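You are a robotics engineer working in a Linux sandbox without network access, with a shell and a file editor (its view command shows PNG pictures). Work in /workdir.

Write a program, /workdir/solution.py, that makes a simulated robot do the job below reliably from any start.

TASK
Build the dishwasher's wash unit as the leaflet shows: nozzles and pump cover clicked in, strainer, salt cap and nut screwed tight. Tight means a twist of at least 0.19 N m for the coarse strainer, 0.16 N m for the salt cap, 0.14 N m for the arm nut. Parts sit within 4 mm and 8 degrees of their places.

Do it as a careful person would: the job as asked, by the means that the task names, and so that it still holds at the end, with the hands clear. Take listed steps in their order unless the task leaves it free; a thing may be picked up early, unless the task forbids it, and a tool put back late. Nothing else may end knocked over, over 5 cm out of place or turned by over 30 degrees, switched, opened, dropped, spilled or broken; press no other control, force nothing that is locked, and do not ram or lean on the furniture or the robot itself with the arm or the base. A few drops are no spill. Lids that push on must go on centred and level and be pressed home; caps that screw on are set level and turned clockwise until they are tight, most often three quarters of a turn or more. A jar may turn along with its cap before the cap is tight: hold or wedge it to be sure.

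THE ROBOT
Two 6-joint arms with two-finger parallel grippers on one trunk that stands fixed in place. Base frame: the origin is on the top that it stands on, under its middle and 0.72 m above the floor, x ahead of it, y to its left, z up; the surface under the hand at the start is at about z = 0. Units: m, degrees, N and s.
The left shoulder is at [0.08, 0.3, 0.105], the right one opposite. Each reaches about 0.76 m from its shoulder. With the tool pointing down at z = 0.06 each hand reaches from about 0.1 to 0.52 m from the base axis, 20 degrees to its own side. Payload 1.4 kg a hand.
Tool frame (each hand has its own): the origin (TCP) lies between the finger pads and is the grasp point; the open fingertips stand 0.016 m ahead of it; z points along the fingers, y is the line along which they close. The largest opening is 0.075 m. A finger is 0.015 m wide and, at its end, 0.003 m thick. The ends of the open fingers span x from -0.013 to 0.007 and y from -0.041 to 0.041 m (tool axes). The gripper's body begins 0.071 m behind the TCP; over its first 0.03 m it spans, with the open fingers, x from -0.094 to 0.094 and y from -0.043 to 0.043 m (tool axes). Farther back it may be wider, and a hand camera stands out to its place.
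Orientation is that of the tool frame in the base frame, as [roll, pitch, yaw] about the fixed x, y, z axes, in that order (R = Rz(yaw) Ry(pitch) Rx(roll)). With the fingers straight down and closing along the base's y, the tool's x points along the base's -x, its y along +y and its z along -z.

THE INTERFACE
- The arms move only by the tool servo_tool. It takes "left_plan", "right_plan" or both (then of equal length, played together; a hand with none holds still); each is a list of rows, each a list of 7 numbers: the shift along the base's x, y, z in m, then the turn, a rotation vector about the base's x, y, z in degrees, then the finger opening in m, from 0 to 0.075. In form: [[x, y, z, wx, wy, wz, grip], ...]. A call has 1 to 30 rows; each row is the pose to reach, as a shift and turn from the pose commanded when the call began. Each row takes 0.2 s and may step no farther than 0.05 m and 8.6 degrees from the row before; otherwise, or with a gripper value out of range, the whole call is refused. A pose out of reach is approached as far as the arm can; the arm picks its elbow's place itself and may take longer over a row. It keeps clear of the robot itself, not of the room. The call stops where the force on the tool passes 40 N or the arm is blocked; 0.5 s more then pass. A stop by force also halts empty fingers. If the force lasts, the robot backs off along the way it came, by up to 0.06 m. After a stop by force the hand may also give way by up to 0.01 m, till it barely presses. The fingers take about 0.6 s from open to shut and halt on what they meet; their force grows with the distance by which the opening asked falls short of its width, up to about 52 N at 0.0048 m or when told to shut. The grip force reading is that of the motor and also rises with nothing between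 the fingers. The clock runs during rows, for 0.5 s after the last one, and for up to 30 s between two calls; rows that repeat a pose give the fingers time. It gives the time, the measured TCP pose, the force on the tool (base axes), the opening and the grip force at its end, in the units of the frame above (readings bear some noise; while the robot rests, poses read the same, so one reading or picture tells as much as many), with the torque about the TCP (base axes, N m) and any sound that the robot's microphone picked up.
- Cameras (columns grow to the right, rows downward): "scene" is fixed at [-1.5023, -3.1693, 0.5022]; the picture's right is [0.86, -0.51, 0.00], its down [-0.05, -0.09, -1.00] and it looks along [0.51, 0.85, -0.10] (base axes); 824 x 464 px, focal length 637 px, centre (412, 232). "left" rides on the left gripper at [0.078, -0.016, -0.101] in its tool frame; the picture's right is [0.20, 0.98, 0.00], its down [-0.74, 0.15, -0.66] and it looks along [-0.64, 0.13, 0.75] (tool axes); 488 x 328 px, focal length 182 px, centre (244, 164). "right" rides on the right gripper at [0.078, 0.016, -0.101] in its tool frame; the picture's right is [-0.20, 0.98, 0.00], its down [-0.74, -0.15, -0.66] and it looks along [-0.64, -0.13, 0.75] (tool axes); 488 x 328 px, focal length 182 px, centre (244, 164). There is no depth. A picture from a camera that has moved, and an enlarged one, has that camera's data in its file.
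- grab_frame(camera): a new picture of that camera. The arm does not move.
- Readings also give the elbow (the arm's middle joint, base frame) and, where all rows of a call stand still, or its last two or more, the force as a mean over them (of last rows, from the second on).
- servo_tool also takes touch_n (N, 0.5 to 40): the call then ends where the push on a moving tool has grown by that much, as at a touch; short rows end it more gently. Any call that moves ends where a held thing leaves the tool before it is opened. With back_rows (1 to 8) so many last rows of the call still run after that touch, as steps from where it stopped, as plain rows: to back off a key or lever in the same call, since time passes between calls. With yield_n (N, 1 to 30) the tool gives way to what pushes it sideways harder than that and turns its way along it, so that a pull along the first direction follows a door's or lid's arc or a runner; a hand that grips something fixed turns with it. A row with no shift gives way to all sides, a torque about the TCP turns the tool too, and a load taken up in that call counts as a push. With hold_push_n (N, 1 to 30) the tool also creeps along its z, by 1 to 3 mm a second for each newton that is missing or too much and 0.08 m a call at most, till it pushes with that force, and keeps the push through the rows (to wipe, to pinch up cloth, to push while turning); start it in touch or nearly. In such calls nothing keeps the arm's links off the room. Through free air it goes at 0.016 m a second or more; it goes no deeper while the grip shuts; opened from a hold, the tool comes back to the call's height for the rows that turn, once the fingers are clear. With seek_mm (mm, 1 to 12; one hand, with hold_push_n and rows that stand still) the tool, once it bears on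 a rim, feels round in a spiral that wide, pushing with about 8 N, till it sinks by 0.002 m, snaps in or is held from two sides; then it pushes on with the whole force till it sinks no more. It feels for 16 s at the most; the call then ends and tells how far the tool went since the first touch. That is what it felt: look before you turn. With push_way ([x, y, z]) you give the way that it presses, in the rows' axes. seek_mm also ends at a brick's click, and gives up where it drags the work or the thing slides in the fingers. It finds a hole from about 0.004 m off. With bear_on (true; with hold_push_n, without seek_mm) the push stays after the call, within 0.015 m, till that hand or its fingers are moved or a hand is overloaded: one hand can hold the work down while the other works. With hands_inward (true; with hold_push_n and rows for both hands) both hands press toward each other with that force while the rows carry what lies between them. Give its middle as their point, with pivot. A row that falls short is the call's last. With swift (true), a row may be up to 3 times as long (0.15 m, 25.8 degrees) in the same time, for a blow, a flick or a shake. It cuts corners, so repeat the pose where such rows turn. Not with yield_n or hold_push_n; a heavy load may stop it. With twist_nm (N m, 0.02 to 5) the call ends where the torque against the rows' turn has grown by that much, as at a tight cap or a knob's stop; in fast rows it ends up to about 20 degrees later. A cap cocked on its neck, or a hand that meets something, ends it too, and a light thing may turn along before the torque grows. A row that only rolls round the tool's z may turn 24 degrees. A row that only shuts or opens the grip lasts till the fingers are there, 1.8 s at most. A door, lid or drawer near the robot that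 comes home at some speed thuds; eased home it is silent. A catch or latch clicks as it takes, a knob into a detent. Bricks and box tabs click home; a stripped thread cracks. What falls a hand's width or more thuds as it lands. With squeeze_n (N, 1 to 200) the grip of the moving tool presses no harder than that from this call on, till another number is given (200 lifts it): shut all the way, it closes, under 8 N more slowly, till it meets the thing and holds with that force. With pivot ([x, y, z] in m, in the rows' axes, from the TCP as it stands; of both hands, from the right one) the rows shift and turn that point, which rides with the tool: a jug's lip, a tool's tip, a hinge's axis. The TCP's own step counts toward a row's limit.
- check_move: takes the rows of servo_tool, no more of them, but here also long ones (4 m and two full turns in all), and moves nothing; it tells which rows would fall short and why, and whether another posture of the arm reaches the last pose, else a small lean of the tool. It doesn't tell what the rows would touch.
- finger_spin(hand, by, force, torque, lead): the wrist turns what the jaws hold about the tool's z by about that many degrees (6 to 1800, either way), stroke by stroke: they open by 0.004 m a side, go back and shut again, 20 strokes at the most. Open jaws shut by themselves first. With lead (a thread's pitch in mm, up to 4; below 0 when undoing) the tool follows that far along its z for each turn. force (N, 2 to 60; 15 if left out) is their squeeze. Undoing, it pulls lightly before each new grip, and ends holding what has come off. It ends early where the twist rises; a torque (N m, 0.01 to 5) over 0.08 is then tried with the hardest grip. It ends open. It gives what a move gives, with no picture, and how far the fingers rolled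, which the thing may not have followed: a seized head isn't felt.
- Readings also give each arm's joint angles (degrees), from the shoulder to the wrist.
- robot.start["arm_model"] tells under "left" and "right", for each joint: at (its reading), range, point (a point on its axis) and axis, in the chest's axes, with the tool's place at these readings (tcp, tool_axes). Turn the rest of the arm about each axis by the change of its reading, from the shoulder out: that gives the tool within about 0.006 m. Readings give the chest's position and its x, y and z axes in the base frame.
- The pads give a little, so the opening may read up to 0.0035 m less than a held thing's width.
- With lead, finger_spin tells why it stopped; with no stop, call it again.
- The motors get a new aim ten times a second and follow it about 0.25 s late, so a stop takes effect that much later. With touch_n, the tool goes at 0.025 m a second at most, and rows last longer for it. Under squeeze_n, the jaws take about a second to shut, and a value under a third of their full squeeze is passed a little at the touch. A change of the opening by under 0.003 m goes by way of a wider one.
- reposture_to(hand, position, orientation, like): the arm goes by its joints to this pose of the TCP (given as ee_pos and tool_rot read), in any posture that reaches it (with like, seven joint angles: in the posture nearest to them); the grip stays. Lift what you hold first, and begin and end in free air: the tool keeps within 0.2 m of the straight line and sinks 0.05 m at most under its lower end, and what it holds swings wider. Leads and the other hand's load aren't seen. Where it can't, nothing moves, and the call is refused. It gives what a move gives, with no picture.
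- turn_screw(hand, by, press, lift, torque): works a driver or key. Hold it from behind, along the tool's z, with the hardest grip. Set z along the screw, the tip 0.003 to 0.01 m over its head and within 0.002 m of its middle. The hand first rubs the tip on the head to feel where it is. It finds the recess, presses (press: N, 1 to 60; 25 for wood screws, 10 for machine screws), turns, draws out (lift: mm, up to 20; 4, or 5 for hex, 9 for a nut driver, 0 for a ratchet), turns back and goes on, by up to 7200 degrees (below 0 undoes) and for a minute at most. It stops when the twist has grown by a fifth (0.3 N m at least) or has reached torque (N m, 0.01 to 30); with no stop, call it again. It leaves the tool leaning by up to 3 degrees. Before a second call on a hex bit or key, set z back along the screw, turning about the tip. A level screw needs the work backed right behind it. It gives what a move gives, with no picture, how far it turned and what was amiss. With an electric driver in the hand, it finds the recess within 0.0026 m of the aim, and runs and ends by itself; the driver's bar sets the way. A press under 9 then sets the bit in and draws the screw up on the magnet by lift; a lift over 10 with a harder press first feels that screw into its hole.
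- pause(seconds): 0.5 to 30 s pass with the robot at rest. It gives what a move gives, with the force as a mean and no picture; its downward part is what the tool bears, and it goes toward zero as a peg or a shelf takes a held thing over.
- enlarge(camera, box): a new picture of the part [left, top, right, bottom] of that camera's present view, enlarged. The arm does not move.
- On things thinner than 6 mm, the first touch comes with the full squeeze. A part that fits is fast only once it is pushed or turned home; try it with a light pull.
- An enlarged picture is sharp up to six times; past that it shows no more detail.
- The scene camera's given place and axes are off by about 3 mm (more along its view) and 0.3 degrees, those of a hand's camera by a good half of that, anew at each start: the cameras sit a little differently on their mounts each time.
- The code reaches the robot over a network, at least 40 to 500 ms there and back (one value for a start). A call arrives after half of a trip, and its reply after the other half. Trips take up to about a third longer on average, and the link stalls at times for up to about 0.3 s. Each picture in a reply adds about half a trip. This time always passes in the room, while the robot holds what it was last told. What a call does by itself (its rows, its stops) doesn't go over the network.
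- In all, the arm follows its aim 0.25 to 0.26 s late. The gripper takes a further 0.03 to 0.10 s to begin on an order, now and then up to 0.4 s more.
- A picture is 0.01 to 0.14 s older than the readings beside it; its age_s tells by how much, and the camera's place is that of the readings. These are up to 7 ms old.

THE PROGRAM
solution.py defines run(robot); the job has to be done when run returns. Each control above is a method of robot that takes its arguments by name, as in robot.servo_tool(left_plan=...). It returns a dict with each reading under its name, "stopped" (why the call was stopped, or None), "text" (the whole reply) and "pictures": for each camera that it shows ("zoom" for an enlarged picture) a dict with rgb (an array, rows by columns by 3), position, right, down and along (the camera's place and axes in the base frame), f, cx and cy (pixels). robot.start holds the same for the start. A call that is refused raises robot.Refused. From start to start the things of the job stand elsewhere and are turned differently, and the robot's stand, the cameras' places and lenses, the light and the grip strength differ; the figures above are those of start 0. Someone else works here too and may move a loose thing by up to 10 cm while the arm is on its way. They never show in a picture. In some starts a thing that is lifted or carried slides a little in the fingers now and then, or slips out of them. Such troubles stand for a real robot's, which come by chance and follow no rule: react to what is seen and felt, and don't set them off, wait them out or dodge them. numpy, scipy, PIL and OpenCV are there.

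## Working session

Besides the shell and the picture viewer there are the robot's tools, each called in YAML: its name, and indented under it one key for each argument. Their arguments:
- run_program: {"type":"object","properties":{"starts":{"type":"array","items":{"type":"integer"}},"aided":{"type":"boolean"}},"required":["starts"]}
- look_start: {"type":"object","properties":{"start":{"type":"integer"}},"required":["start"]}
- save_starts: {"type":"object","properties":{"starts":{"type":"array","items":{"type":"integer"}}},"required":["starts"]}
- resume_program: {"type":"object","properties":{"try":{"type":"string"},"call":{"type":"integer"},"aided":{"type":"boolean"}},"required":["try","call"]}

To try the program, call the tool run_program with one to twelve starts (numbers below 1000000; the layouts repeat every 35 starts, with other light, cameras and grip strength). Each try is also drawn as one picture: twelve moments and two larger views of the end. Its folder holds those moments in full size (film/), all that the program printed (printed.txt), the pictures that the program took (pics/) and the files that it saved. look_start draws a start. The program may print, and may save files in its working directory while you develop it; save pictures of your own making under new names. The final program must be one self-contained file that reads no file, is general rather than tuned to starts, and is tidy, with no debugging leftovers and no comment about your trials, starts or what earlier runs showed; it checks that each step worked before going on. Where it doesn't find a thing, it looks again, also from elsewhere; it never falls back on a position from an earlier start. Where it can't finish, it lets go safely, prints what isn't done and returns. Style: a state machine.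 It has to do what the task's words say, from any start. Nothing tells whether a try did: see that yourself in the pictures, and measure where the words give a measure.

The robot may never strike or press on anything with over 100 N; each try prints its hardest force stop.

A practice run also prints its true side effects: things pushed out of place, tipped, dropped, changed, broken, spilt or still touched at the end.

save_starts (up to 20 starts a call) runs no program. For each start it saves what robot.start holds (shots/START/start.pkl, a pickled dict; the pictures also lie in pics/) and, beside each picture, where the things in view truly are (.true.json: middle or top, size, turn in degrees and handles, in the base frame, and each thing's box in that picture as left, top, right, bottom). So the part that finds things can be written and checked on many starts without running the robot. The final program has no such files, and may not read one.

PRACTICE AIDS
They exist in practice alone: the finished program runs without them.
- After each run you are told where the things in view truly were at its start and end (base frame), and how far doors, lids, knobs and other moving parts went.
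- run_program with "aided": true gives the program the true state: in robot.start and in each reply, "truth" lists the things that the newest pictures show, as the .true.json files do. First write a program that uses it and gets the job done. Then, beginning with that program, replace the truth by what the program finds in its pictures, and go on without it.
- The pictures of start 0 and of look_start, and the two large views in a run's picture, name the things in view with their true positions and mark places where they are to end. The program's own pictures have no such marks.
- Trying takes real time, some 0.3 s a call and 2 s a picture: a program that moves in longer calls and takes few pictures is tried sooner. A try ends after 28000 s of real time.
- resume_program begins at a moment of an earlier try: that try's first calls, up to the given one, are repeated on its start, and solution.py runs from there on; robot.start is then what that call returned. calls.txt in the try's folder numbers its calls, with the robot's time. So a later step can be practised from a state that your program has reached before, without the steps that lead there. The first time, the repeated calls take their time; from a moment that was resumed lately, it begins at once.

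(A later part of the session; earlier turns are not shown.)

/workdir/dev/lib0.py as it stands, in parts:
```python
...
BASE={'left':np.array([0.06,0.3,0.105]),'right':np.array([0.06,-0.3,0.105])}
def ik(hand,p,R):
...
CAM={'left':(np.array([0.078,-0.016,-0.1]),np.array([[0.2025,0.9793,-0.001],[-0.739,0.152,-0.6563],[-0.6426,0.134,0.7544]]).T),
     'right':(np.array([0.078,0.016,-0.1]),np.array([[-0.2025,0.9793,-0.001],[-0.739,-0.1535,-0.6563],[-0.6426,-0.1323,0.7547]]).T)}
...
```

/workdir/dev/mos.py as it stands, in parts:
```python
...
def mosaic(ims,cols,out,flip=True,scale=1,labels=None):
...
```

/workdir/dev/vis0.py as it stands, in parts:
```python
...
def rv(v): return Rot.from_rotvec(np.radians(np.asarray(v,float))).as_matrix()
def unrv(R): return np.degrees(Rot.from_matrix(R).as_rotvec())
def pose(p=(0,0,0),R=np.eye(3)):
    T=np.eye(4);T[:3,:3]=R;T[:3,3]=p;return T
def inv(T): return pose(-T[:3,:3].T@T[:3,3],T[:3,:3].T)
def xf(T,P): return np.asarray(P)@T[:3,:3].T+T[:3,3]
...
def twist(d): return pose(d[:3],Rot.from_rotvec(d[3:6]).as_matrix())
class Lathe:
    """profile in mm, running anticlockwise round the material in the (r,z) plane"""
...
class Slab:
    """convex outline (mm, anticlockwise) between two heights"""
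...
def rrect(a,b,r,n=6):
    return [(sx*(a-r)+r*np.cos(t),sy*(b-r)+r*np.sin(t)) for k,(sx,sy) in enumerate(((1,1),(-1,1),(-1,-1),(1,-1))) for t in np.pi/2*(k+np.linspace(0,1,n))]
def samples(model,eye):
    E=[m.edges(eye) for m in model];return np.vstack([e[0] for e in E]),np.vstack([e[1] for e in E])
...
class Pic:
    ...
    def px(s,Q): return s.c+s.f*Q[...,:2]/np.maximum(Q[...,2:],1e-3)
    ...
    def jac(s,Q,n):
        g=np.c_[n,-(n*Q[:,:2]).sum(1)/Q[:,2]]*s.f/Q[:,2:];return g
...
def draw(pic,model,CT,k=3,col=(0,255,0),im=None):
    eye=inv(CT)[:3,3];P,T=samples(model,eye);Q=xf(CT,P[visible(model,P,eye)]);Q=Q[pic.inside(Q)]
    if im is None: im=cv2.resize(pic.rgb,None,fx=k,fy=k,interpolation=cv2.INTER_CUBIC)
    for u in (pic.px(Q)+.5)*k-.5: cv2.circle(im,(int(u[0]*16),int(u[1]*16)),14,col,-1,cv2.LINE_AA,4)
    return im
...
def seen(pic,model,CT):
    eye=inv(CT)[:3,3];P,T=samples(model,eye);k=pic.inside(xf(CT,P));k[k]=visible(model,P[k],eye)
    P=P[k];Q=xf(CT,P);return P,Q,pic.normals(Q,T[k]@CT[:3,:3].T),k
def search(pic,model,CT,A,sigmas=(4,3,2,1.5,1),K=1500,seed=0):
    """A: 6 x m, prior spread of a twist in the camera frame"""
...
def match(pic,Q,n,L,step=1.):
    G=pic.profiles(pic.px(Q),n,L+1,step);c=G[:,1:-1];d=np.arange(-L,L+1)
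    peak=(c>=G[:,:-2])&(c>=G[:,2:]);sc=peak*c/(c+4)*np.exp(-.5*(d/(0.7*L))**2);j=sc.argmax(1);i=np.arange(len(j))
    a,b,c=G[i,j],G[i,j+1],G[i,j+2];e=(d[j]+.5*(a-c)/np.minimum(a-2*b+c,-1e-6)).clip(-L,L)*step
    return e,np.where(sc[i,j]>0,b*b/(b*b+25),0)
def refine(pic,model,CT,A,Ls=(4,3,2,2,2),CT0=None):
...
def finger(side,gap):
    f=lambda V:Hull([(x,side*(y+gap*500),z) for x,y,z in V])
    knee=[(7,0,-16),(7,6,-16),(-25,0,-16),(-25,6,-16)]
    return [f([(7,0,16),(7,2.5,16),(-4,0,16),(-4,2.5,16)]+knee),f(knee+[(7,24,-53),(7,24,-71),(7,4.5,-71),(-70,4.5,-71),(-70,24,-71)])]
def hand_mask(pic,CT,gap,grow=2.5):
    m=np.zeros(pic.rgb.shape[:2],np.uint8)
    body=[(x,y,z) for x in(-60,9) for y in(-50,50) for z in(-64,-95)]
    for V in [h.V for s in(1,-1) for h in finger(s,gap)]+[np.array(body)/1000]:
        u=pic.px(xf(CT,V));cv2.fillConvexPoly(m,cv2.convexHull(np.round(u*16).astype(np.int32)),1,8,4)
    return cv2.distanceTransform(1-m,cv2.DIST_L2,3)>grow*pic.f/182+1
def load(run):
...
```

View /workdir/pics/a.png

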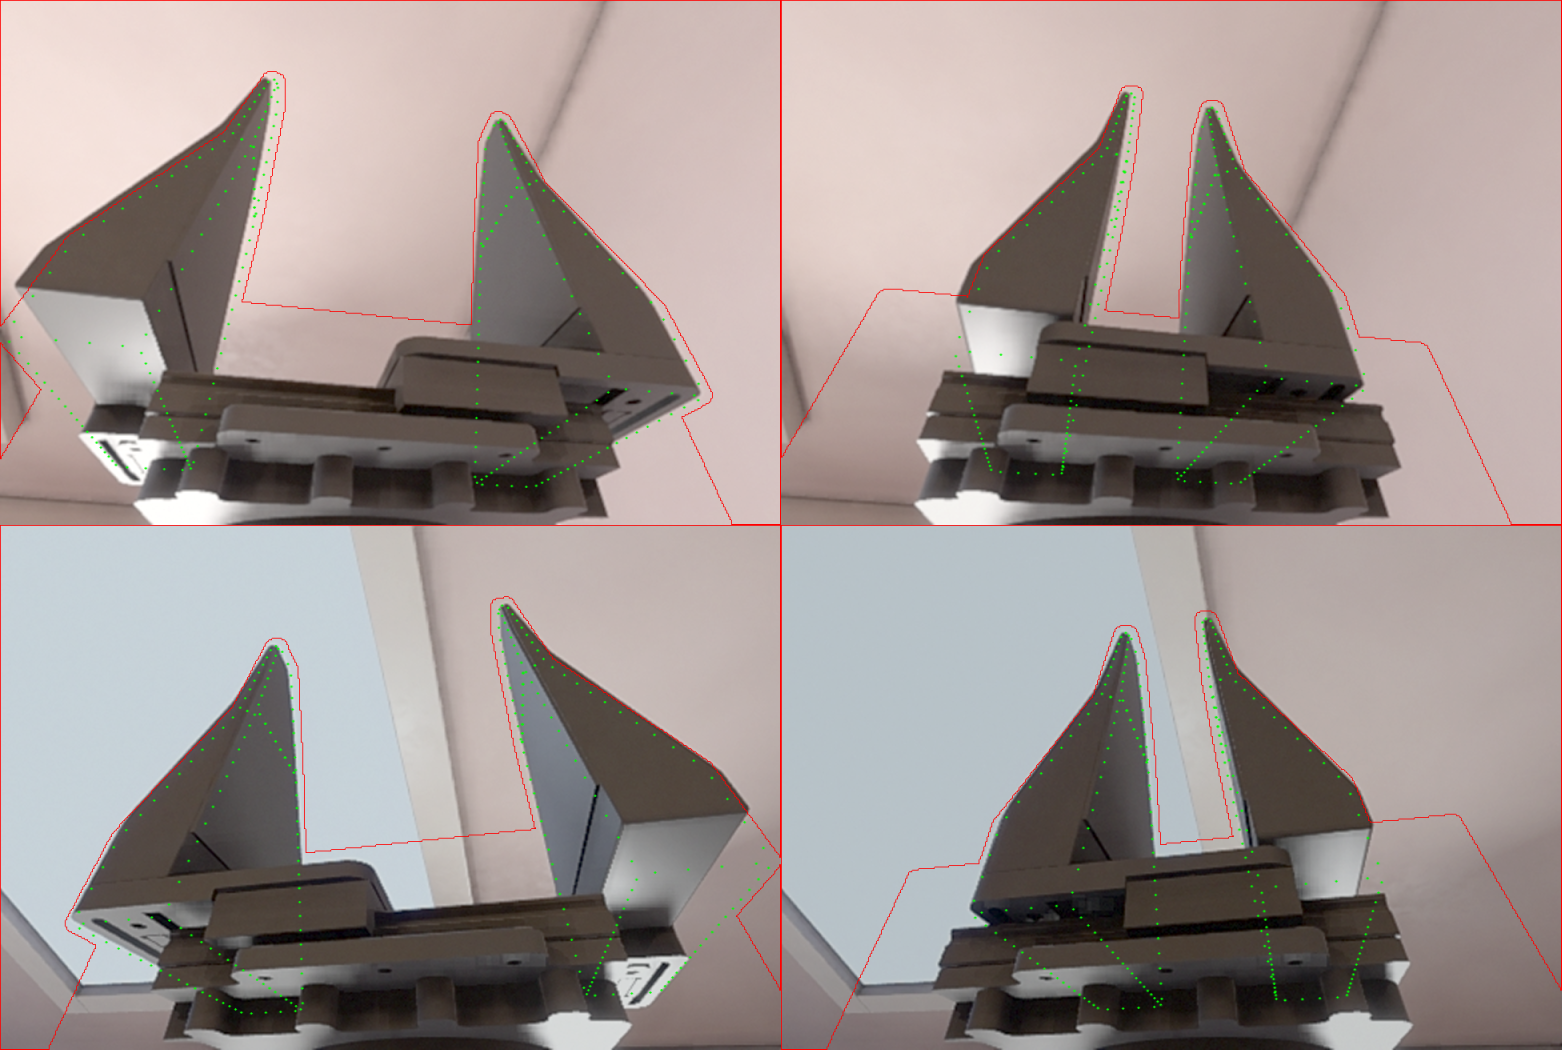

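```bash
cd /workdir && cat > dev/f1.py <<'E'
import sys;sys.path.insert(0,'dev')
from vis0 import *
from mos import mosaic
from scipy.optimize import least_squares
from scipy import ndimage as ni
V=[]
for c,s in enumerate((0,2,18)):
    P=load(f'012_start{s}')
    for j,b in enumerate((0,28)):
        for i in range(b,b+8):
            p=P[i];g=cv2.resize(p.im.mean(2),None,fx=3,fy=3,interpolation=cv2.INTER_CUBIC)
            lo=ni.minimum_filter(g,21);hi=ni.maximum_filter(g,21);bg=np.median(g[:150])
            m=np.where(hi-lo>.35*bg,g<(lo+hi)/2,g<.6*bg)
            p.sdf=(ni.distance_transform_edt(~m)-ni.distance_transform_edt(m))/3;p.k=2*c+j
            V.append(p)
# outer front: (x,y,z) tip,knee,shoulder ; inner back: tip, ...
x0=np.array([7,2.5,15, 8,6,-16, 8,24,-53,  -4,0,16, -13,0,6, -25,1,-16, -45,3,-40, 7,0.5,16.])
def line(a,b,n,lo=.1,hi=.9): return a+np.outer(np.linspace(lo,hi,n),b-a)
def res(x,dr=False):
    g=x[:24].reshape(-1,3);M=x[24:].reshape(6,6);r=[];ims=[]
    for p in V:
        CT=twist(M[p.k]*np.r_[[1e-3]*3,[np.pi/180]*3])@inv(p.T)@p.tool;U=[]
        for s in(1,-1):
            far=(s==1)==(p.hand=='left')
            X=[line(g[0],g[1],10),line(g[1],g[2],10,.1,.8),line(g[0],g[7],2,.3,.7)]
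            if p.gap>(0.02 if far else 0.07): X+=[line(g[7],g[3],4,.2,.8),line(g[3],g[4],4),line(g[4],g[5],5),line(g[5],g[6],5)]
            X=np.vstack(X);X=(X+[0,p.gap*500,0])*[1,s,1]/1000
            u=p.px(xf(CT,X));ok=(u[:,0]>3)&(u[:,0]<484)&(u[:,1]>3)&(u[:,1]<324);U.append(u)
            d=ni.map_coordinates(p.sdf,((u+.5)*3-.5).T[::-1],order=1,mode='nearest');r.append(d*ok*(1 if p.f<400 else .6))
        if dr:
            im=cv2.resize(p.rgb,None,fx=2,fy=2)
            for u in np.vstack(U): cv2.circle(im,tuple(((u+.5)*2).astype(int)),2,(0,255,0),-1)
            ims.append(im)
    if dr: return ims
    pr=np.r_[(x[:24]-x0)/np.array([3,2,3,3,3,5,3,3,5, 8,.2,.2, 8,.2,.1, 10,.3,.1, 15,1,.1, .1,.1,.1]),(M/np.r_[[1.7]*3,[.17]*3]).ravel()]
    return np.r_[np.concatenate(r),pr*1.5]
x=np.r_[x0,np.zeros(36)]
for fs in(3,1,.5):
    r=least_squares(res,x,loss='soft_l1' if fs>2 else 'cauchy',f_scale=fs,diff_step=None,max_nfev=25,jac='2-point');x=r.x
    print(np.median(np.abs(r.fun[r.fun!=0])))
print(x[:24].reshape(-1,3).round(2));print(x[24:].reshape(6,6).round(2))
ims=res(x,True);mosaic([ims[i] for i in(0,3,5,8,25,43)],3,'pics/a.png',flip=False,scale=.55)
E
time python dev/f1.py
```

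```text
0.5927919704858424
0.5001184787697137
0.46219578302660985
[[  8.97   1.99  13.59]
 [  9.94   6.37 -14.48]
 [ 10.97  22.26 -54.34]
 [ -2.18   0.08  15.96]
 [ -9.23  -0.16   8.21]
 [-32.1    0.99 -17.29]
 [-42.78   0.56 -39.99]
 [  7.     0.48  16.  ]]
[[-1.95  0.43 -2.56  0.01  0.17  0.2 ]
 [ 2.04  0.25 -1.61 -0.   -0.8   0.1 ]
 [-0.8   1.46  1.11 -0.    0.79  0.18]
 [ 2.3  -0.96 -0.55 -0.21 -0.44 -0.18]
 [-2.25  1.7   0.06  0.03  0.25  0.02]
 [ 4.1  -0.87  0.22 -0.03 -1.27 -0.22]]
real	2m35.747s
user	2m41.845s
sys	0m1.526s
```

View /workdir/pics/a.png

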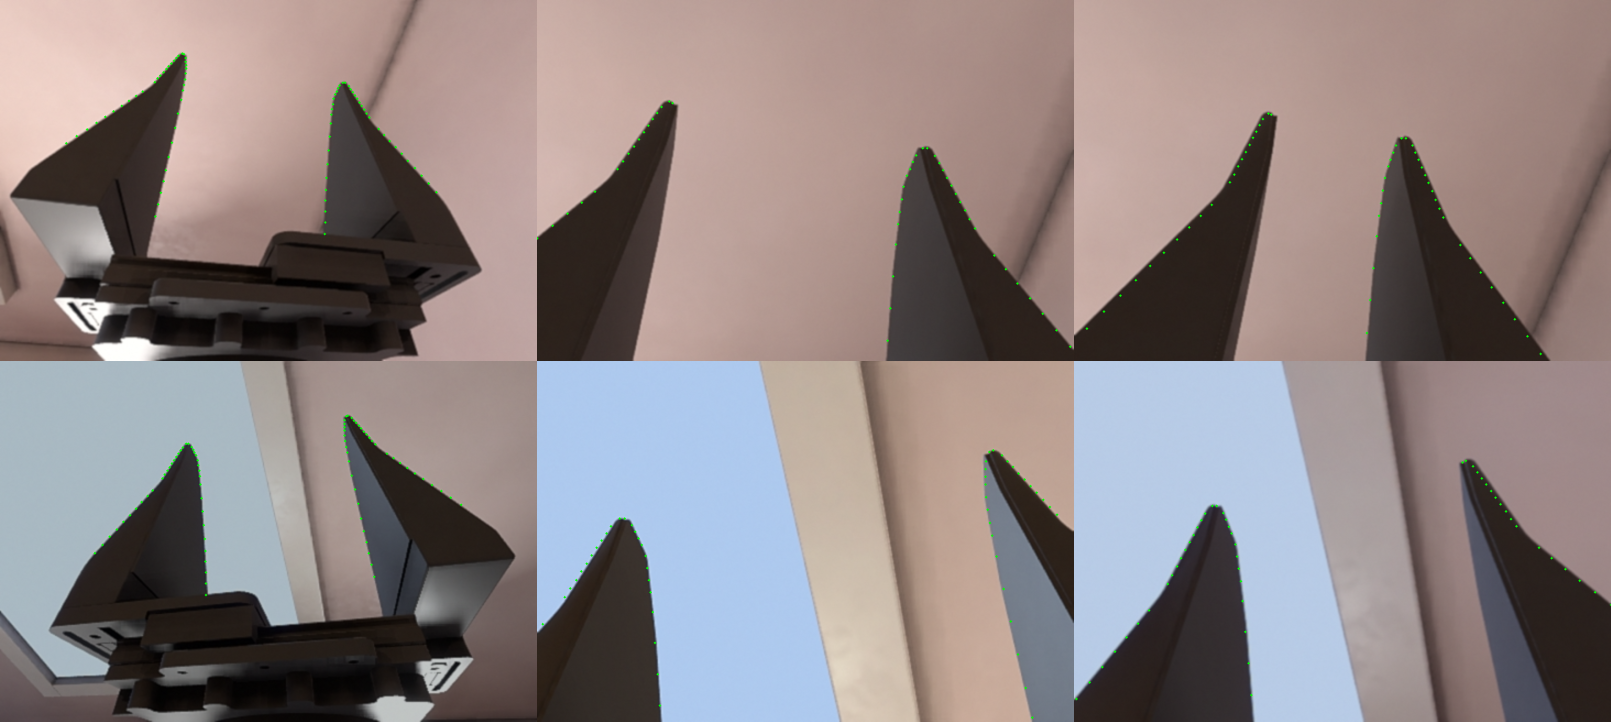

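```bash
cd /workdir && python - <<'E'
import re
s=open('dev/vis0.py').read()
s=s.replace("knee=[(7,0,-16),(7,6,-16),(-25,0,-16),(-25,6,-16)]","knee=[(9.5,0,-15),(9.5,6.5,-15),(-30,0,-15),(-30,6.5,-15)]")
s=s.replace("f([(7,0,16),(7,2.5,16),(-4,0,16),(-4,2.5,16)]+knee),f(knee+[(7,24,-53),(7,24,-71),(7,4.5,-71),(-70,4.5,-71),(-70,24,-71)])","f([(7.5,0,16),(7.5,2.2,16),(-2.5,0,16),(-2.5,2.2,16)]+knee),f(knee+[(11,24,-55),(11,24,-71),(10,4.5,-71),(-62,3,-71),(-62,24,-71)])")
open('dev/vis0.py','w').write(s)
E
cat > dev/p1.py <<'E'
import sys;sys.path.insert(0,'dev')
from vis0 import *
from mos import mosaic
import pickle
G=dict(H=16,cr=22,fx=-84,fy=-38,fo=33,fi=29,fh=10,px=-78,py=50,po=23,pi=20,ph=8,nr=2,nh=18,vx=80,vy=47,vo=10,vi=4,vh=10,sx=84,sy=-42,so=21,si=16,sh=12,r=7,top=123,ox=0,oy=0,a=135,b=88)
def plate(g):
    H=g['H'];ring=lambda k,n:Lathe([(g[k+'o'],H),(g[k+'o'],H+g[k+'h']),(g[k+'i'],H+g[k+'h']),(g[k+'i'],H)],(g[k+'x'],g[k+'y']),n)
    return [Slab(np.array(rrect(g['a'],g['b'],g['cr']))+[g['ox'],g['oy']],0,H,per=[1]*5+[30]+[1]*5+[20]+[1]*5+[30]+[1]*5+[20]),ring('f',48),ring('p',36),ring('v',16),ring('s',32),
      Lathe([(g['r'],H),(g['r'],g['top']),(0,g['top'])],n=16)]
def prior(rot,tr): return np.diag([tr]*3+[np.radians(rot)]*3)
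if __name__=='__main__':
    M=plate(G);out=[];ims=[]
    for s in(0,2,18):
        P=load(f'012_start{s}')
        for i in [*range(8,28),*range(36,56)]:
            p=P[i];t=[t for t in p.truth if t['name']=='sump plate'][0];p.TP=pose([*t['centre'][:2],0],rv([0,0,t['yaw']]))
            p.free=hand_mask(p,inv(p.T)@p.tool,p.gap)
            CT,sc=search(p,M,inv(p.T)@p.TP,prior(2.5,.008))
            CT,q,_=refine(p,M,CT,prior(3,.02));p.CT=CT;p.qual=q;p.start=s;out.append(p)
            D=p.TP@inv(CT)
            print(s,i,'%.2f %.2f'%(sc,q),(D[:3,3]-p.T[:3,3])*1000,unrv(D[:3,:3]@p.T[:3,:3].T).round(1)) if i%4==0 else 0
            p.fl=None;del p.fl
    pickle.dump(out,open('dev/pl.pkl','wb'))
    mosaic([draw(p,M,p.CT)[:600] for p in out[3::20]],2,'pics/a.png',scale=.6)
E
time python dev/p1.py
```

```text
0 8 0.71 0.44 [1.2458 1.541  7.6191] [-0.   1.6  1. ]
0 12 0.65 0.52 [4.5523 1.6576 4.8975] [-1.2  2.5  1.3]
0 16 0.63 0.49 [-1.5041  7.0862 -0.112 ] [-1.   1.5 -0.3]
0 20 0.61 0.57 [-8.4422  6.077  -0.3999] [ 0.3  1.4 -0.5]
0 24 0.66 0.56 [-2.9482 10.518  -6.0961] [-1.1  0.9 -0. ]
0 36 0.54 0.52 [0.3507 1.904  1.8108] [-2.   0.3 -0.7]
0 40 0.68 0.55 [-4.4007  5.9008 14.2454] [-2.6 -0.5 -1.3]
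0 44 0.57 0.51 [-4.294  -5.394  -6.5518] [-0.8 -1.  -0.4]
0 48 0.60 0.59 [1.7177 2.5098 0.4121] [-1.9 -0.  -0.8]
0 52 0.67 0.61 [ 2.8259  2.2083 -0.6937] [-2.1 -0.1 -0.6]
2 8 0.66 0.59 [-5.2696 -3.3358 -1.1762] [-0.3 -4.3 -1.2]
2 12 0.63 0.52 [-12.4804   0.0191  -6.3026] [-2.3 -3.1 -2.9]
2 16 0.68 0.51 [-6.2927 -5.7402  0.7521] [-0.3 -3.2 -1.7]
2 20 0.61 0.52 [-13.1942  -3.8298   3.8236] [-2.4 -1.8 -2.1]
2 24 0.72 0.45 [-14.8123  -7.5273   2.5066] [-1.6 -2.  -1.9]
2 36 0.53 0.45 [-4.4702 -6.4975  7.4522] [-4.3  1.1 -3. ]
2 40 0.53 0.48 [-3.5118 -1.4697 -9.3548] [-3.5  0.1 -3. ]
2 44 0.62 0.43 [ 6.9878  1.5637 -5.1648] [-4.  -0.2 -1.7]
2 48 0.56 0.44 [-5.3059 -0.5559  9.5367] [-5.5  1.5 -2.2]
2 52 0.58 0.44 [-0.3714 -4.0712  3.9172] [-4.3 -1.7 -3. ]
18 8 0.68 0.42 [-2.9673  5.7555  2.8646] [-1.8 -2.7 -1.8]
18 12 0.67 0.45 [-4.2025 -9.4279 -1.2594] [-2.8 -1.1 -2.1]
18 16 0.58 0.50 [-7.2902  1.4198 -5.3759] [-3.1 -2.3 -3. ]
18 20 0.66 0.56 [-8.387  -6.6848  4.6412] [-2.2 -0.9 -1.4]
18 24 0.72 0.55 [-15.9034  -3.5778   7.3877] [-1.  -3.7 -1.6]
18 36 0.66 0.46 [-4.9593  2.9754 -3.9285] [ 0.9 -2.3 -0.1]
18 40 0.66 0.48 [-6.707   4.8593 -2.247 ] [ 1.5 -2.1 -0.1]
18 44 0.75 0.49 [-4.1559 -3.273   5.5291] [ 0.  -2.   0.3]
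18 48 0.66 0.45 [-6.5426  9.4962 -1.7149] [ 1.8 -0.9 -0.6]
18 52 0.58 0.49 [-10.3159   9.3964   1.4184] [ 1.3 -1.1 -0.6]
real	0m39.877s
user	0m39.206s
sys	0m2.930s
```

View /workdir/pics/a.png

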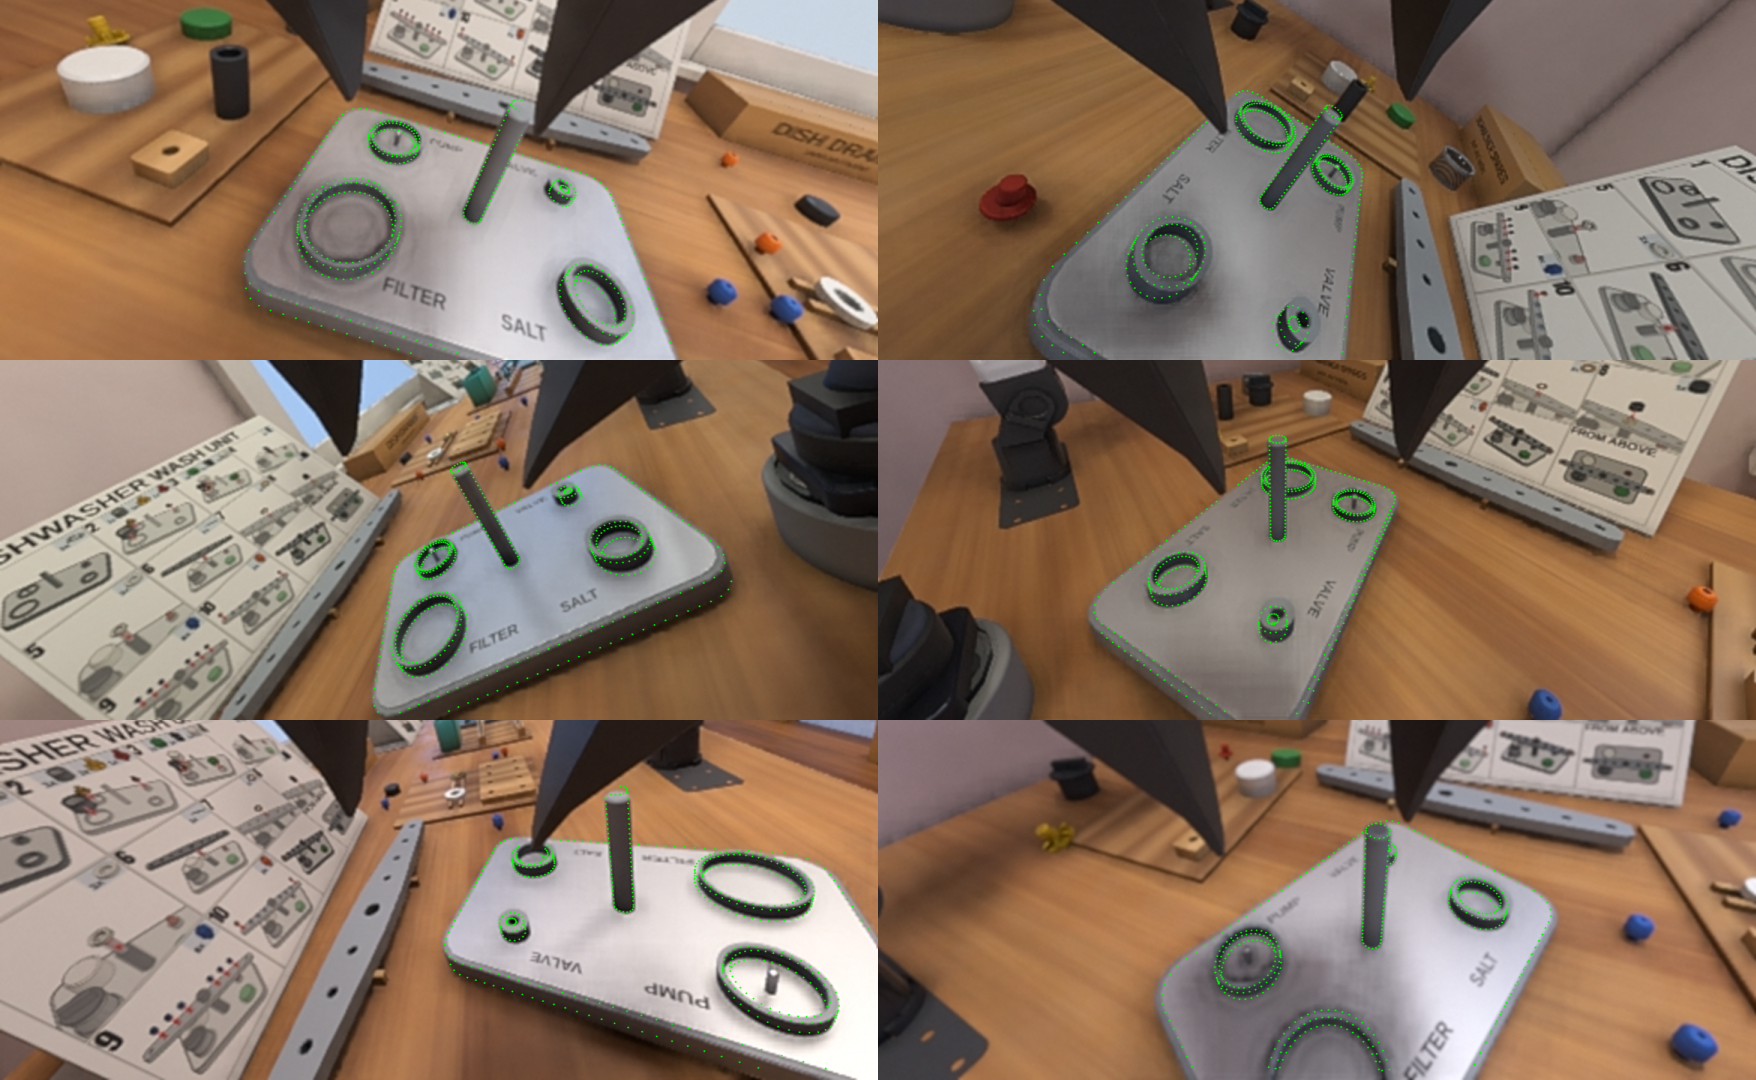

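```bash
cd /workdir && cat > dev/p2.py <<'E'
import sys;sys.path.insert(0,'dev')
from vis0 import *
from mos import mosaic
import pickle
from p1 import prior
G=dict(H=18,c=2,cz=2,cr=22,fx=-84,fy=-38,fo=33,fi=29,fh=10,px=-78,py=50,po=23,pi=20,ph=8,vx=80,vy=47,vo=10,vi=4,vh=12,sx=84,sy=-42,so=21,si=16,sh=13,r=7,ox=0,oy=0,b=88,top=123)
def plate(g):
    H=g['H'];ring=lambda k,n:Lathe([(g[k+'o'],H),(g[k+'o'],H+g[k+'h']),(g[k+'i'],H+g[k+'h']),(g[k+'i'],H)],(g[k+'x'],g[k+'y']),n)
    per=[1]*5+[30]+[1]*5+[20]+[1]*5+[30]+[1]*5+[20];o=[g['ox'],g['oy']];c=g['c']
    return [Slab(np.array(rrect(135,g['b'],g['cr']))+o,0,H-g['cz'],per=per),Slab(np.array(rrect(135-c,g['b']-c,g['cr']-c))+o,H-g['cz'],H,per=per,levels=[H]),ring('f',48),ring('p',36),ring('v',16),ring('s',32),
      Lathe([(g['r'],H),(g['r'],g['top']-1),(g['r']-1,g['top']),(0,g['top'])],n=16)]
def bundle(V,G,build,Ls,fixed=(),sig=3.,A=None,lens=False,iters=1):
    keys=[k for k in G if k not in fixed];ng=len(keys)+(2 if lens else 0)
    for L in Ls:
        M=build(G);Ms=[build({**G,k:G[k]+1e-4}) for k in keys];H=np.eye(ng)/sig**2;b=np.zeros(ng);rs=[]
        for p in V:
            p.CT,p.qual,_=refine(p,M,p.CT,A,Ls=(L,))
            P,Q,n,k=seen(p,M,p.CT);e,w=match(p,Q,n,L);g=p.jac(Q,n);J=np.c_[g,np.cross(Q,g)];go=g@p.CT[:3,:3];eye=inv(p.CT)[:3,3]
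            cols=[]
            for m in Ms:
                X=samples(m,eye)[0];cols.append(((X[k]-P)*go).sum(1)/1e-4 if len(X)==len(k) else 0*e)
            if lens:
                u=Q[:,:2]/Q[:,2:];d=(u*n).sum(1)*p.f;cols+=[d*.01,d*(u*u).sum(1)*.01]
            K=np.array(cols).T;W=w/(1+(e/(0.3*L))**2);JW=J.T*W;Hi=np.linalg.inv(JW@J+np.linalg.pinv(A@A.T));C=JW@K
            H+=(K.T*W)@K-C.T@Hi@C;b+=K.T@(W*e)-C.T@Hi@(JW@e);rs.append(p.qual)
        d=np.linalg.solve(H,b)
        if lens: print('lens %',d[-2:]);d=np.linalg.solve(H[:-2,:-2],b[:-2])
        for k,v in zip(keys,d): G[k]=G[k]+1.3*v
    print('q %.3f'%np.mean(rs),{k:round(float(v),2) for k,v in G.items()})
    return G
if __name__=='__main__':
    V=pickle.load(open('dev/pl.pkl','rb'))
    bundle(V[::3],G,plate,(5,5,4,4,4,3,3,3,3,3,3),A=prior(3,.02))
    for p in V: p.CT=refine(p,plate(G),p.CT,prior(3,.02),Ls=(5,4,3))[0]
    bundle(V,G,plate,(3,2,2,2),A=prior(3,.02),lens=True)
    for s in (0,2,18): bundle([p for p in V if p.start==s],dict(G),plate,(2,2),A=prior(3,.02),lens=True)
    pickle.dump(V,open('dev/pl2.pkl','wb'));pickle.dump(G,open('dev/G.pkl','wb'))
    mosaic([draw(p,plate(G),p.CT)[:600] for p in V[3::20]],2,'pics/a.png',scale=.6)
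E
time python dev/p2.py
```

```text
q 0.744 {'H': 28.68, 'c': -0.3, 'cz': 7.04, 'cr': 22.7, 'fx': -83.92, 'fy': -41.58, 'fo': 30.8, 'fi': 30.32, 'fh': 10.05, 'px': -77.1, 'py': 48.06, 'po': 22.83, 'pi': 22.36, 'ph': 9.08, 'vx': 76.88, 'vy': 49.09, 'vo': 12.36, 'vi': 4.19, 'vh': 12.27, 'sx': 84.19, 'sy': -41.17, 'so': 22.57, 'si': 17.34, 'sh': 13.03, 'r': 7.91, 'ox': -0.73, 'oy': -0.14, 'b': 86.21, 'top': 131.48}
lens % [-0.0629 -0.0403]
lens % [-0.0075 -0.0287]
lens % [-0.0193 -0.0119]
lens % [-0.0761 -0.0288]
q 0.581 {'H': 30.05, 'c': -1.58, 'cz': 7.04, 'cr': 21.59, 'fx': -84.83, 'fy': -41.86, 'fo': 30.99, 'fi': 30.66, 'fh': 10.3, 'px': -77.84, 'py': 48.57, 'po': 22.79, 'pi': 22.5, 'ph': 9.38, 'vx': 77.47, 'vy': 49.61, 'vo': 12.42, 'vi': 4.29, 'vh': 12.16, 'sx': 84.78, 'sy': -41.36, 'so': 22.68, 'si': 17.44, 'sh': 13.09, 'r': 7.91, 'ox': -1.19, 'oy': -0.05, 'b': 85.52, 'top': 134.06}
lens % [-0.0835 -0.    ]
lens % [-0.1471 -0.0249]
q 0.574 {'H': 29.03, 'c': -1.36, 'cz': 7.04, 'cr': 22.08, 'fx': -84.51, 'fy': -41.78, 'fo': 30.8, 'fi': 30.54, 'fh': 10.15, 'px': -77.49, 'py': 48.34, 'po': 22.72, 'pi': 22.42, 'ph': 9.44, 'vx': 77.19, 'vy': 49.37, 'vo': 12.47, 'vi': 4.27, 'vh': 11.98, 'sx': 84.42, 'sy': -41.17, 'so': 22.66, 'si': 17.43, 'sh': 12.88, 'r': 7.89, 'ox': -1.55, 'oy': -0.01, 'b': 85.64, 'top': 132.44}
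lens % [ 0.1171 -0.0623]
lens % [ 0.1817 -0.056 ]
q 0.591 {'H': 31.4, 'c': -2.34, 'cz': 7.04, 'cr': 20.57, 'fx': -85.2, 'fy': -41.86, 'fo': 31.27, 'fi': 30.86, 'fh': 10.57, 'px': -78.34, 'py': 49.33, 'po': 23.07, 'pi': 22.62, 'ph': 9.4, 'vx': 77.95, 'vy': 50.12, 'vo': 12.44, 'vi': 4.44, 'vh': 12.53, 'sx': 85.25, 'sy': -41.65, 'so': 22.89, 'si': 17.58, 'sh': 13.44, 'r': 7.95, 'ox': -1.13, 'oy': 0.03, 'b': 85.25, 'top': 136.25}
lens % [-0.4181 -0.1115]
lens % [-0.3581 -0.1057]
q 0.604 {'H': 29.22, 'c': -2.02, 'cz': 7.04, 'cr': 21.28, 'fx': -85.11, 'fy': -42.18, 'fo': 31.01, 'fi': 30.81, 'fh': 10.38, 'px': -78.09, 'py': 48.5, 'po': 22.71, 'pi': 22.57, 'ph': 9.34, 'vx': 77.76, 'vy': 49.79, 'vo': 12.47, 'vi': 4.12, 'vh': 12.01, 'sx': 85.21, 'sy': -41.34, 'so': 22.69, 'si': 17.42, 'sh': 12.87, 'r': 7.92, 'ox': -1.17, 'oy': 0.09, 'b': 85.16, 'top': 133.64}
real	2m8.028s
user	2m6.943s
sys	0m1.296s
```

View /workdir/pics/a.png

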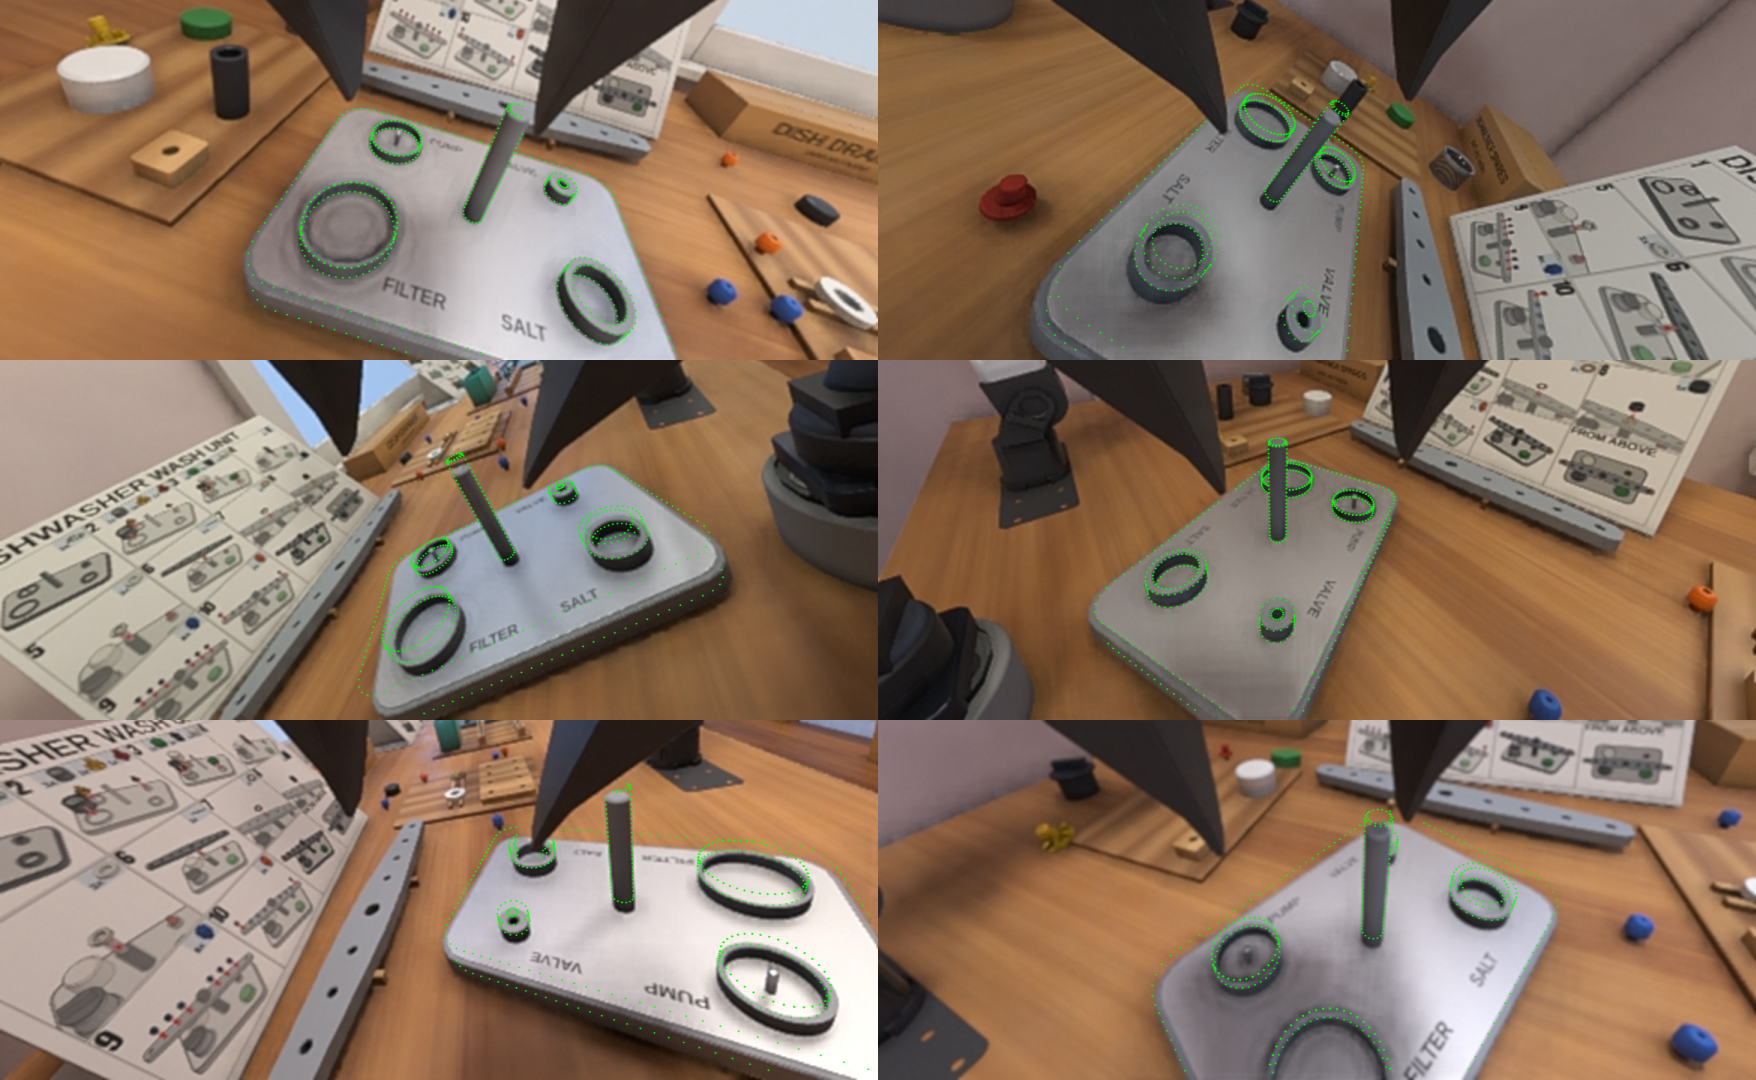

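```bash
cd /workdir && cat > dev/p3.py <<'E'
import sys;sys.path.insert(0,'dev')
from vis0 import *
from mos import mosaic
import pickle
from p1 import prior
from p2 import plate,bundle
G=dict(H=20,c=2,cz=2,cr=22,fx=-84,fy=-41.5,fo=32,fi=29,fh=10,px=-77,py=48.5,po=24,pi=21,ph=9,vx=77,vy=49,vo=12,vi=4.2,vh=12,sx=84,sy=-41.3,so=22.5,si=17.5,sh=13,r=7.9,ox=0,oy=0,b=88,top=123)
V=pickle.load(open('dev/pl.pkl','rb'));M=plate(G)
for p in V:
    CT,sc=search(p,M,inv(p.T)@p.TP,prior(2.5,.008));del p.fl
    p.CT,p.qual,_=refine(p,M,CT,prior(3,.02),Ls=(3,2,2))
bundle(V,G,plate,(2,2,2),A=prior(3,.02),fixed='H c cz fo fi po pi ox oy b'.split(),lens=True)
pickle.dump(V,open('dev/pl2.pkl','wb'));pickle.dump(G,open('dev/G.pkl','wb'));print(np.sort([p.qual for p in V]).round(2))
E
time python dev/p3.py
cat > dev/k1.py <<'E'
import sys;sys.path.insert(0,'dev')
from vis0 import *
from lib0 import fk,ik,CAM,BASE
import pickle
from scipy.optimize import least_squares
V=pickle.load(open('dev/pl2.pkl','rb'))
def frames(q):
    az,q2,q4,q5,side,roll=q;A=rv([0,0,az]);pitch=q2+q4+q5-90
    p1=A@[0.02,0,0];p2=p1+A@rv([0,q2,0])@[0,0,0.264];p3=p2+A@rv([0,q2+q4-90,0])@[0.245,0,0.06];B=A@rv([0,pitch,0]);p4=p3+B@[0.074,0,0]
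    C=B@rv([0,0,side]);R=C@rv([roll,0,0])@np.array([[0,0,1.],[0,1,0],[-1,0,0]])
    pts=np.array([[0,0,0],p1,p2,p3,p4,p4]);ax=np.array([[0,0,1],A[:,1],A[:,1],A[:,1],B[:,2],C[:,0]])
    return pts,ax,R
def grav(q):
    pts,ax,R=frames(q);c=[(pts[1]+pts[2])/2,(pts[2]+pts[3])/2,(pts[3]+pts[4])/2,pts[4]+R@[0.0,0,0.06]];m=[1.4,1.0,.5,.9];first=[1,2,3,5]
    return np.array([sum(ax[j]@np.cross(ci-pts[j],[0,0,-9.81*mi]) for ci,mi,f in zip(c,m,first) if f>=j) for j in range(6)])
for s in(0,2,18):
  for h in BASE:
    W=[p for p in V if p.start==s and p.hand==h and p.qual>.5];out=[]
    for a,p in zip([None]+W,W):
        Tt=p.TP@inv(p.CT)@inv(p.T)@p.tool;q0=ik(h,p.tool[:3,3],p.tool[:3,:3]);qt=ik(h,Tt[:3,3],Tt[:3,:3]);p.q0=q0;p.g=grav(q0);p.dq=qt-q0;p.sg=np.sign(q0-a.q0) if a else 0*q0
    D=np.array([p.dq for p in W]);print(s,h,len(W),'mean',D.mean(0).round(2),'sd',D.std(0).round(2))
    if s==0 and h=='left':
        for p in W: print(p.q0.round(0),p.g.round(1),p.dq.round(2),p.sg)
E
python dev/k1.py
```

```text
lens % [0.1505 0.0002]
lens % [0.1797 0.0167]
lens % [0.1687 0.0191]
q 0.699 {'H': 20.0, 'c': 2.0, 'cz': 2.0, 'cr': 24.04, 'fx': -83.39, 'fy': -40.84, 'fo': 32.0, 'fi': 29.0, 'fh': 10.0, 'px': -76.21, 'py': 48.74, 'po': 24.0, 'pi': 21.0, 'ph': 8.71, 'vx': 76.43, 'vy': 48.84, 'vo': 12.23, 'vi': 4.19, 'vh': 12.04, 'sx': 83.47, 'sy': -40.78, 'so': 22.39, 'si': 17.2, 'sh': 12.93, 'r': 7.83, 'ox': 0.0, 'oy': 0.0, 'b': 88.0, 'top': 121.48}
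[0.59 0.59 0.6  0.6  0.61 0.61 0.62 0.63 0.63 0.63 0.63 0.63 0.63 0.63 0.64 0.64 0.64 0.65 0.65 0.65 0.65 0.65 0.66 0.66 0.66 0.66 0.66 0.66 0.67 0.67 0.67 0.67 0.67 0.67 0.67 0.67 0.67 0.67 0.67
 0.67 0.68 0.68 0.68 0.68 0.68 0.68 0.68 0.68 0.68 0.69 0.69 0.69 0.69 0.69 0.69 0.69 0.69 0.69 0.7  0.7  0.7  0.7  0.7  0.7  0.7  0.71 0.71 0.71 0.71 0.71 0.71 0.71 0.71 0.72 0.72 0.72 0.72 0.72
 0.72 0.72 0.72 0.72 0.73 0.73 0.73 0.73 0.73 0.73 0.73 0.73 0.73 0.73 0.74 0.74 0.74 0.74 0.74 0.74 0.74 0.74 0.74 0.74 0.74 0.75 0.75 0.75 0.76 0.76 0.76 0.77 0.77 0.78 0.78 0.78 0.79 0.79 0.8
 0.8  0.81 0.82]
0 left 20 mean [ 1.03 -0.85  0.52  0.54 -1.55 -0.43] sd [1.2  0.59 0.6  0.47 0.93 1.05]
[-26.  11.  79.  74. -20.  -5.] [ 0.   6.4  4.9  0.4  0.2 -0. ] [ 0.95 -0.34  0.28  0.33 -1.21 -0.35] [-0.  0.  0.  0. -0. -0.]
[-46.  19.  57.  82.  -9. -19.] [ 0.   7.3  4.7  0.5  0.1 -0. ] [ 0.3  -0.29  0.04  0.63 -0.89 -1.05] [-1.  1. -1.  1.  1. -1.]
[-62.  11.  86.  51.  18. -39.] [ 0.   6.9  5.4  0.7 -0.1 -0. ] [ 0.27 -0.44  1.   -0.01 -0.94 -1.13] [-1. -1.  1. -1.  1. -1.]
[-50.  -2.  98.  62.  13. -49.] [ 0.   4.9  5.2  0.5 -0.1 -0. ] [ 0.4  -1.08  1.35 -0.11 -1.23 -0.79] [ 1. -1.  1.  1. -1. -1.]
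[-41.  -1.  97.  67.   9. -62.] [ 0.   4.9  5.1  0.4 -0.1 -0. ] [ 1.03 -0.75  1.07 -0.16 -1.68 -0.22] [ 1.  1. -1.  1. -1. -1.]
[-45.  18.  75.  69.  -3. -52.] [ 0.   7.6  5.   0.4  0.  -0. ] [ 0.69 -0.71  1.16 -0.12 -1.13 -0.89] [-1.  1. -1.  1. -1.  1.]
[-19. -12. 109.  80. -20. -52.] [ 0.   3.   4.7  0.1  0.2 -0. ] [ 1.41 -0.82  0.93  0.27 -1.34  0.27] [ 1. -1.  1.  1. -1. -1.]
[-29. -20. 116.  58. -16. -85.] [ 0.   2.5  5.2  0.6  0.1 -0. ] [ 1.44 -1.09  0.97  0.55 -1.83  0.05] [-1. -1.  1. -1.  1. -1.]
[-42. -33. 129.  44.  -1. -73.] [ 0.   1.2  5.5  0.9  0.  -0. ] [ 0.97 -1.45  1.21  0.43 -1.6  -0.46] [-1. -1.  1. -1.  1.  1.]
[ -9. -48. 134.  59. -28. -27.] [ 0.  -0.8  5.2  0.7  0.2  0. ] [ 3.78 -0.47  0.07  1.85 -3.45  2.45] [ 1. -1.  1.  1. -1.  1.]
[-40. -51. 123.  66.  -5.  -4.] [ 0.  -1.4  4.9  0.9  0.  -0. ] [ 4.07 -1.31  0.66  0.47 -3.93  1.82] [-1. -1. -1.  1.  1.  1.]
[-64. -27. 112.  55.   9. -21.] [ 0.   1.7  5.3  0.9 -0.1 -0. ] [ 0.45 -1.2   1.01  0.43 -1.28 -0.71] [-1.  1. -1. -1.  1. -1.]
[-74. -32. 123.  39.  14. -25.] [ 0.   1.3  5.6  1.  -0.1  0. ] [-0.14 -0.86  0.54  0.96 -0.9  -1.07] [-1. -1.  1. -1.  1. -1.]
[-44.  -5.  92.  62.  10.  30.] [ 0.   4.6  5.2  0.7 -0.1 -0. ] [ 0.44 -0.6  -0.12  0.94 -1.16 -0.8 ] [ 1.  1. -1.  1. -1.  1.]
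[-42. -46. 117.  76. -20.  53.] [ 0.  -1.2  4.7  0.7  0.1 -0. ] [ 0.03 -2.09  0.53  0.65 -0.88 -1.29] [ 1. -1.  1.  1. -1.  1.]
[-23. -57. 125.  64.  -8.  42.] [ 0.  -1.9  4.8  1.   0.1  0. ] [ 3.22 -1.72  0.62  0.49 -3.55  0.87] [ 1. -1.  1. -1.  1. -1.]
[-44. -38. 123.  73. -18.  80.] [ 0.  -0.   5.   0.5  0.2  0. ] [-0.   -1.67  0.44  0.86 -0.74 -1.82] [-1.  1. -1.  1. -1.  1.]
[-52.   1.  81.  78.  -0.  80.] [0.  5.  4.8 0.5 0.  0. ] [-0.01  0.19 -0.84  1.11 -0.8  -1.59] [-1.  1. -1.  1.  1. -1.]
[-34.  10.  73.  65.  -5.  76.] [0.  6.5 5.1 0.7 0.  0. ] [ 0.67  0.13 -0.75  0.85 -1.49 -0.76] [ 1.  1. -1. -1. -1. -1.]
[-37.   5.  91.  75. -25.  91.] [0.  5.6 4.9 0.2 0.2 0. ] [ 0.7  -0.46  0.19  0.43 -1.05 -1.08] [-1. -1.  1.  1. -1.  1.]
0 right 20 mean [ 0.56  0.18 -0.58  1.24 -1.77  0.3 ] sd [0.38 0.53 0.71 0.43 0.23 0.38]
2 left 20 mean [-4.38 -1.9   0.7  -1.57  3.32 -1.54] sd [2.26 1.38 1.12 1.42 1.49 1.93]
2 right 20 mean [-0.18  1.37 -1.16  2.54 -3.26  0.81] sd [0.48 0.7  1.22 0.72 0.41 0.44]
18 left 20 mean [-2.13 -2.53  1.74 -2.6  -0.03 -0.65] sd [1.45 1.21 1.48 1.3  0.99 1.18]
18 right 20 mean [ 1.72 -1.74  0.89 -1.7  -1.45  1.28] sd [0.92 0.95 0.91 0.72 0.57 0.73]
real	1m4.808s
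user	1m4.560s
sys	0m2.475s
```

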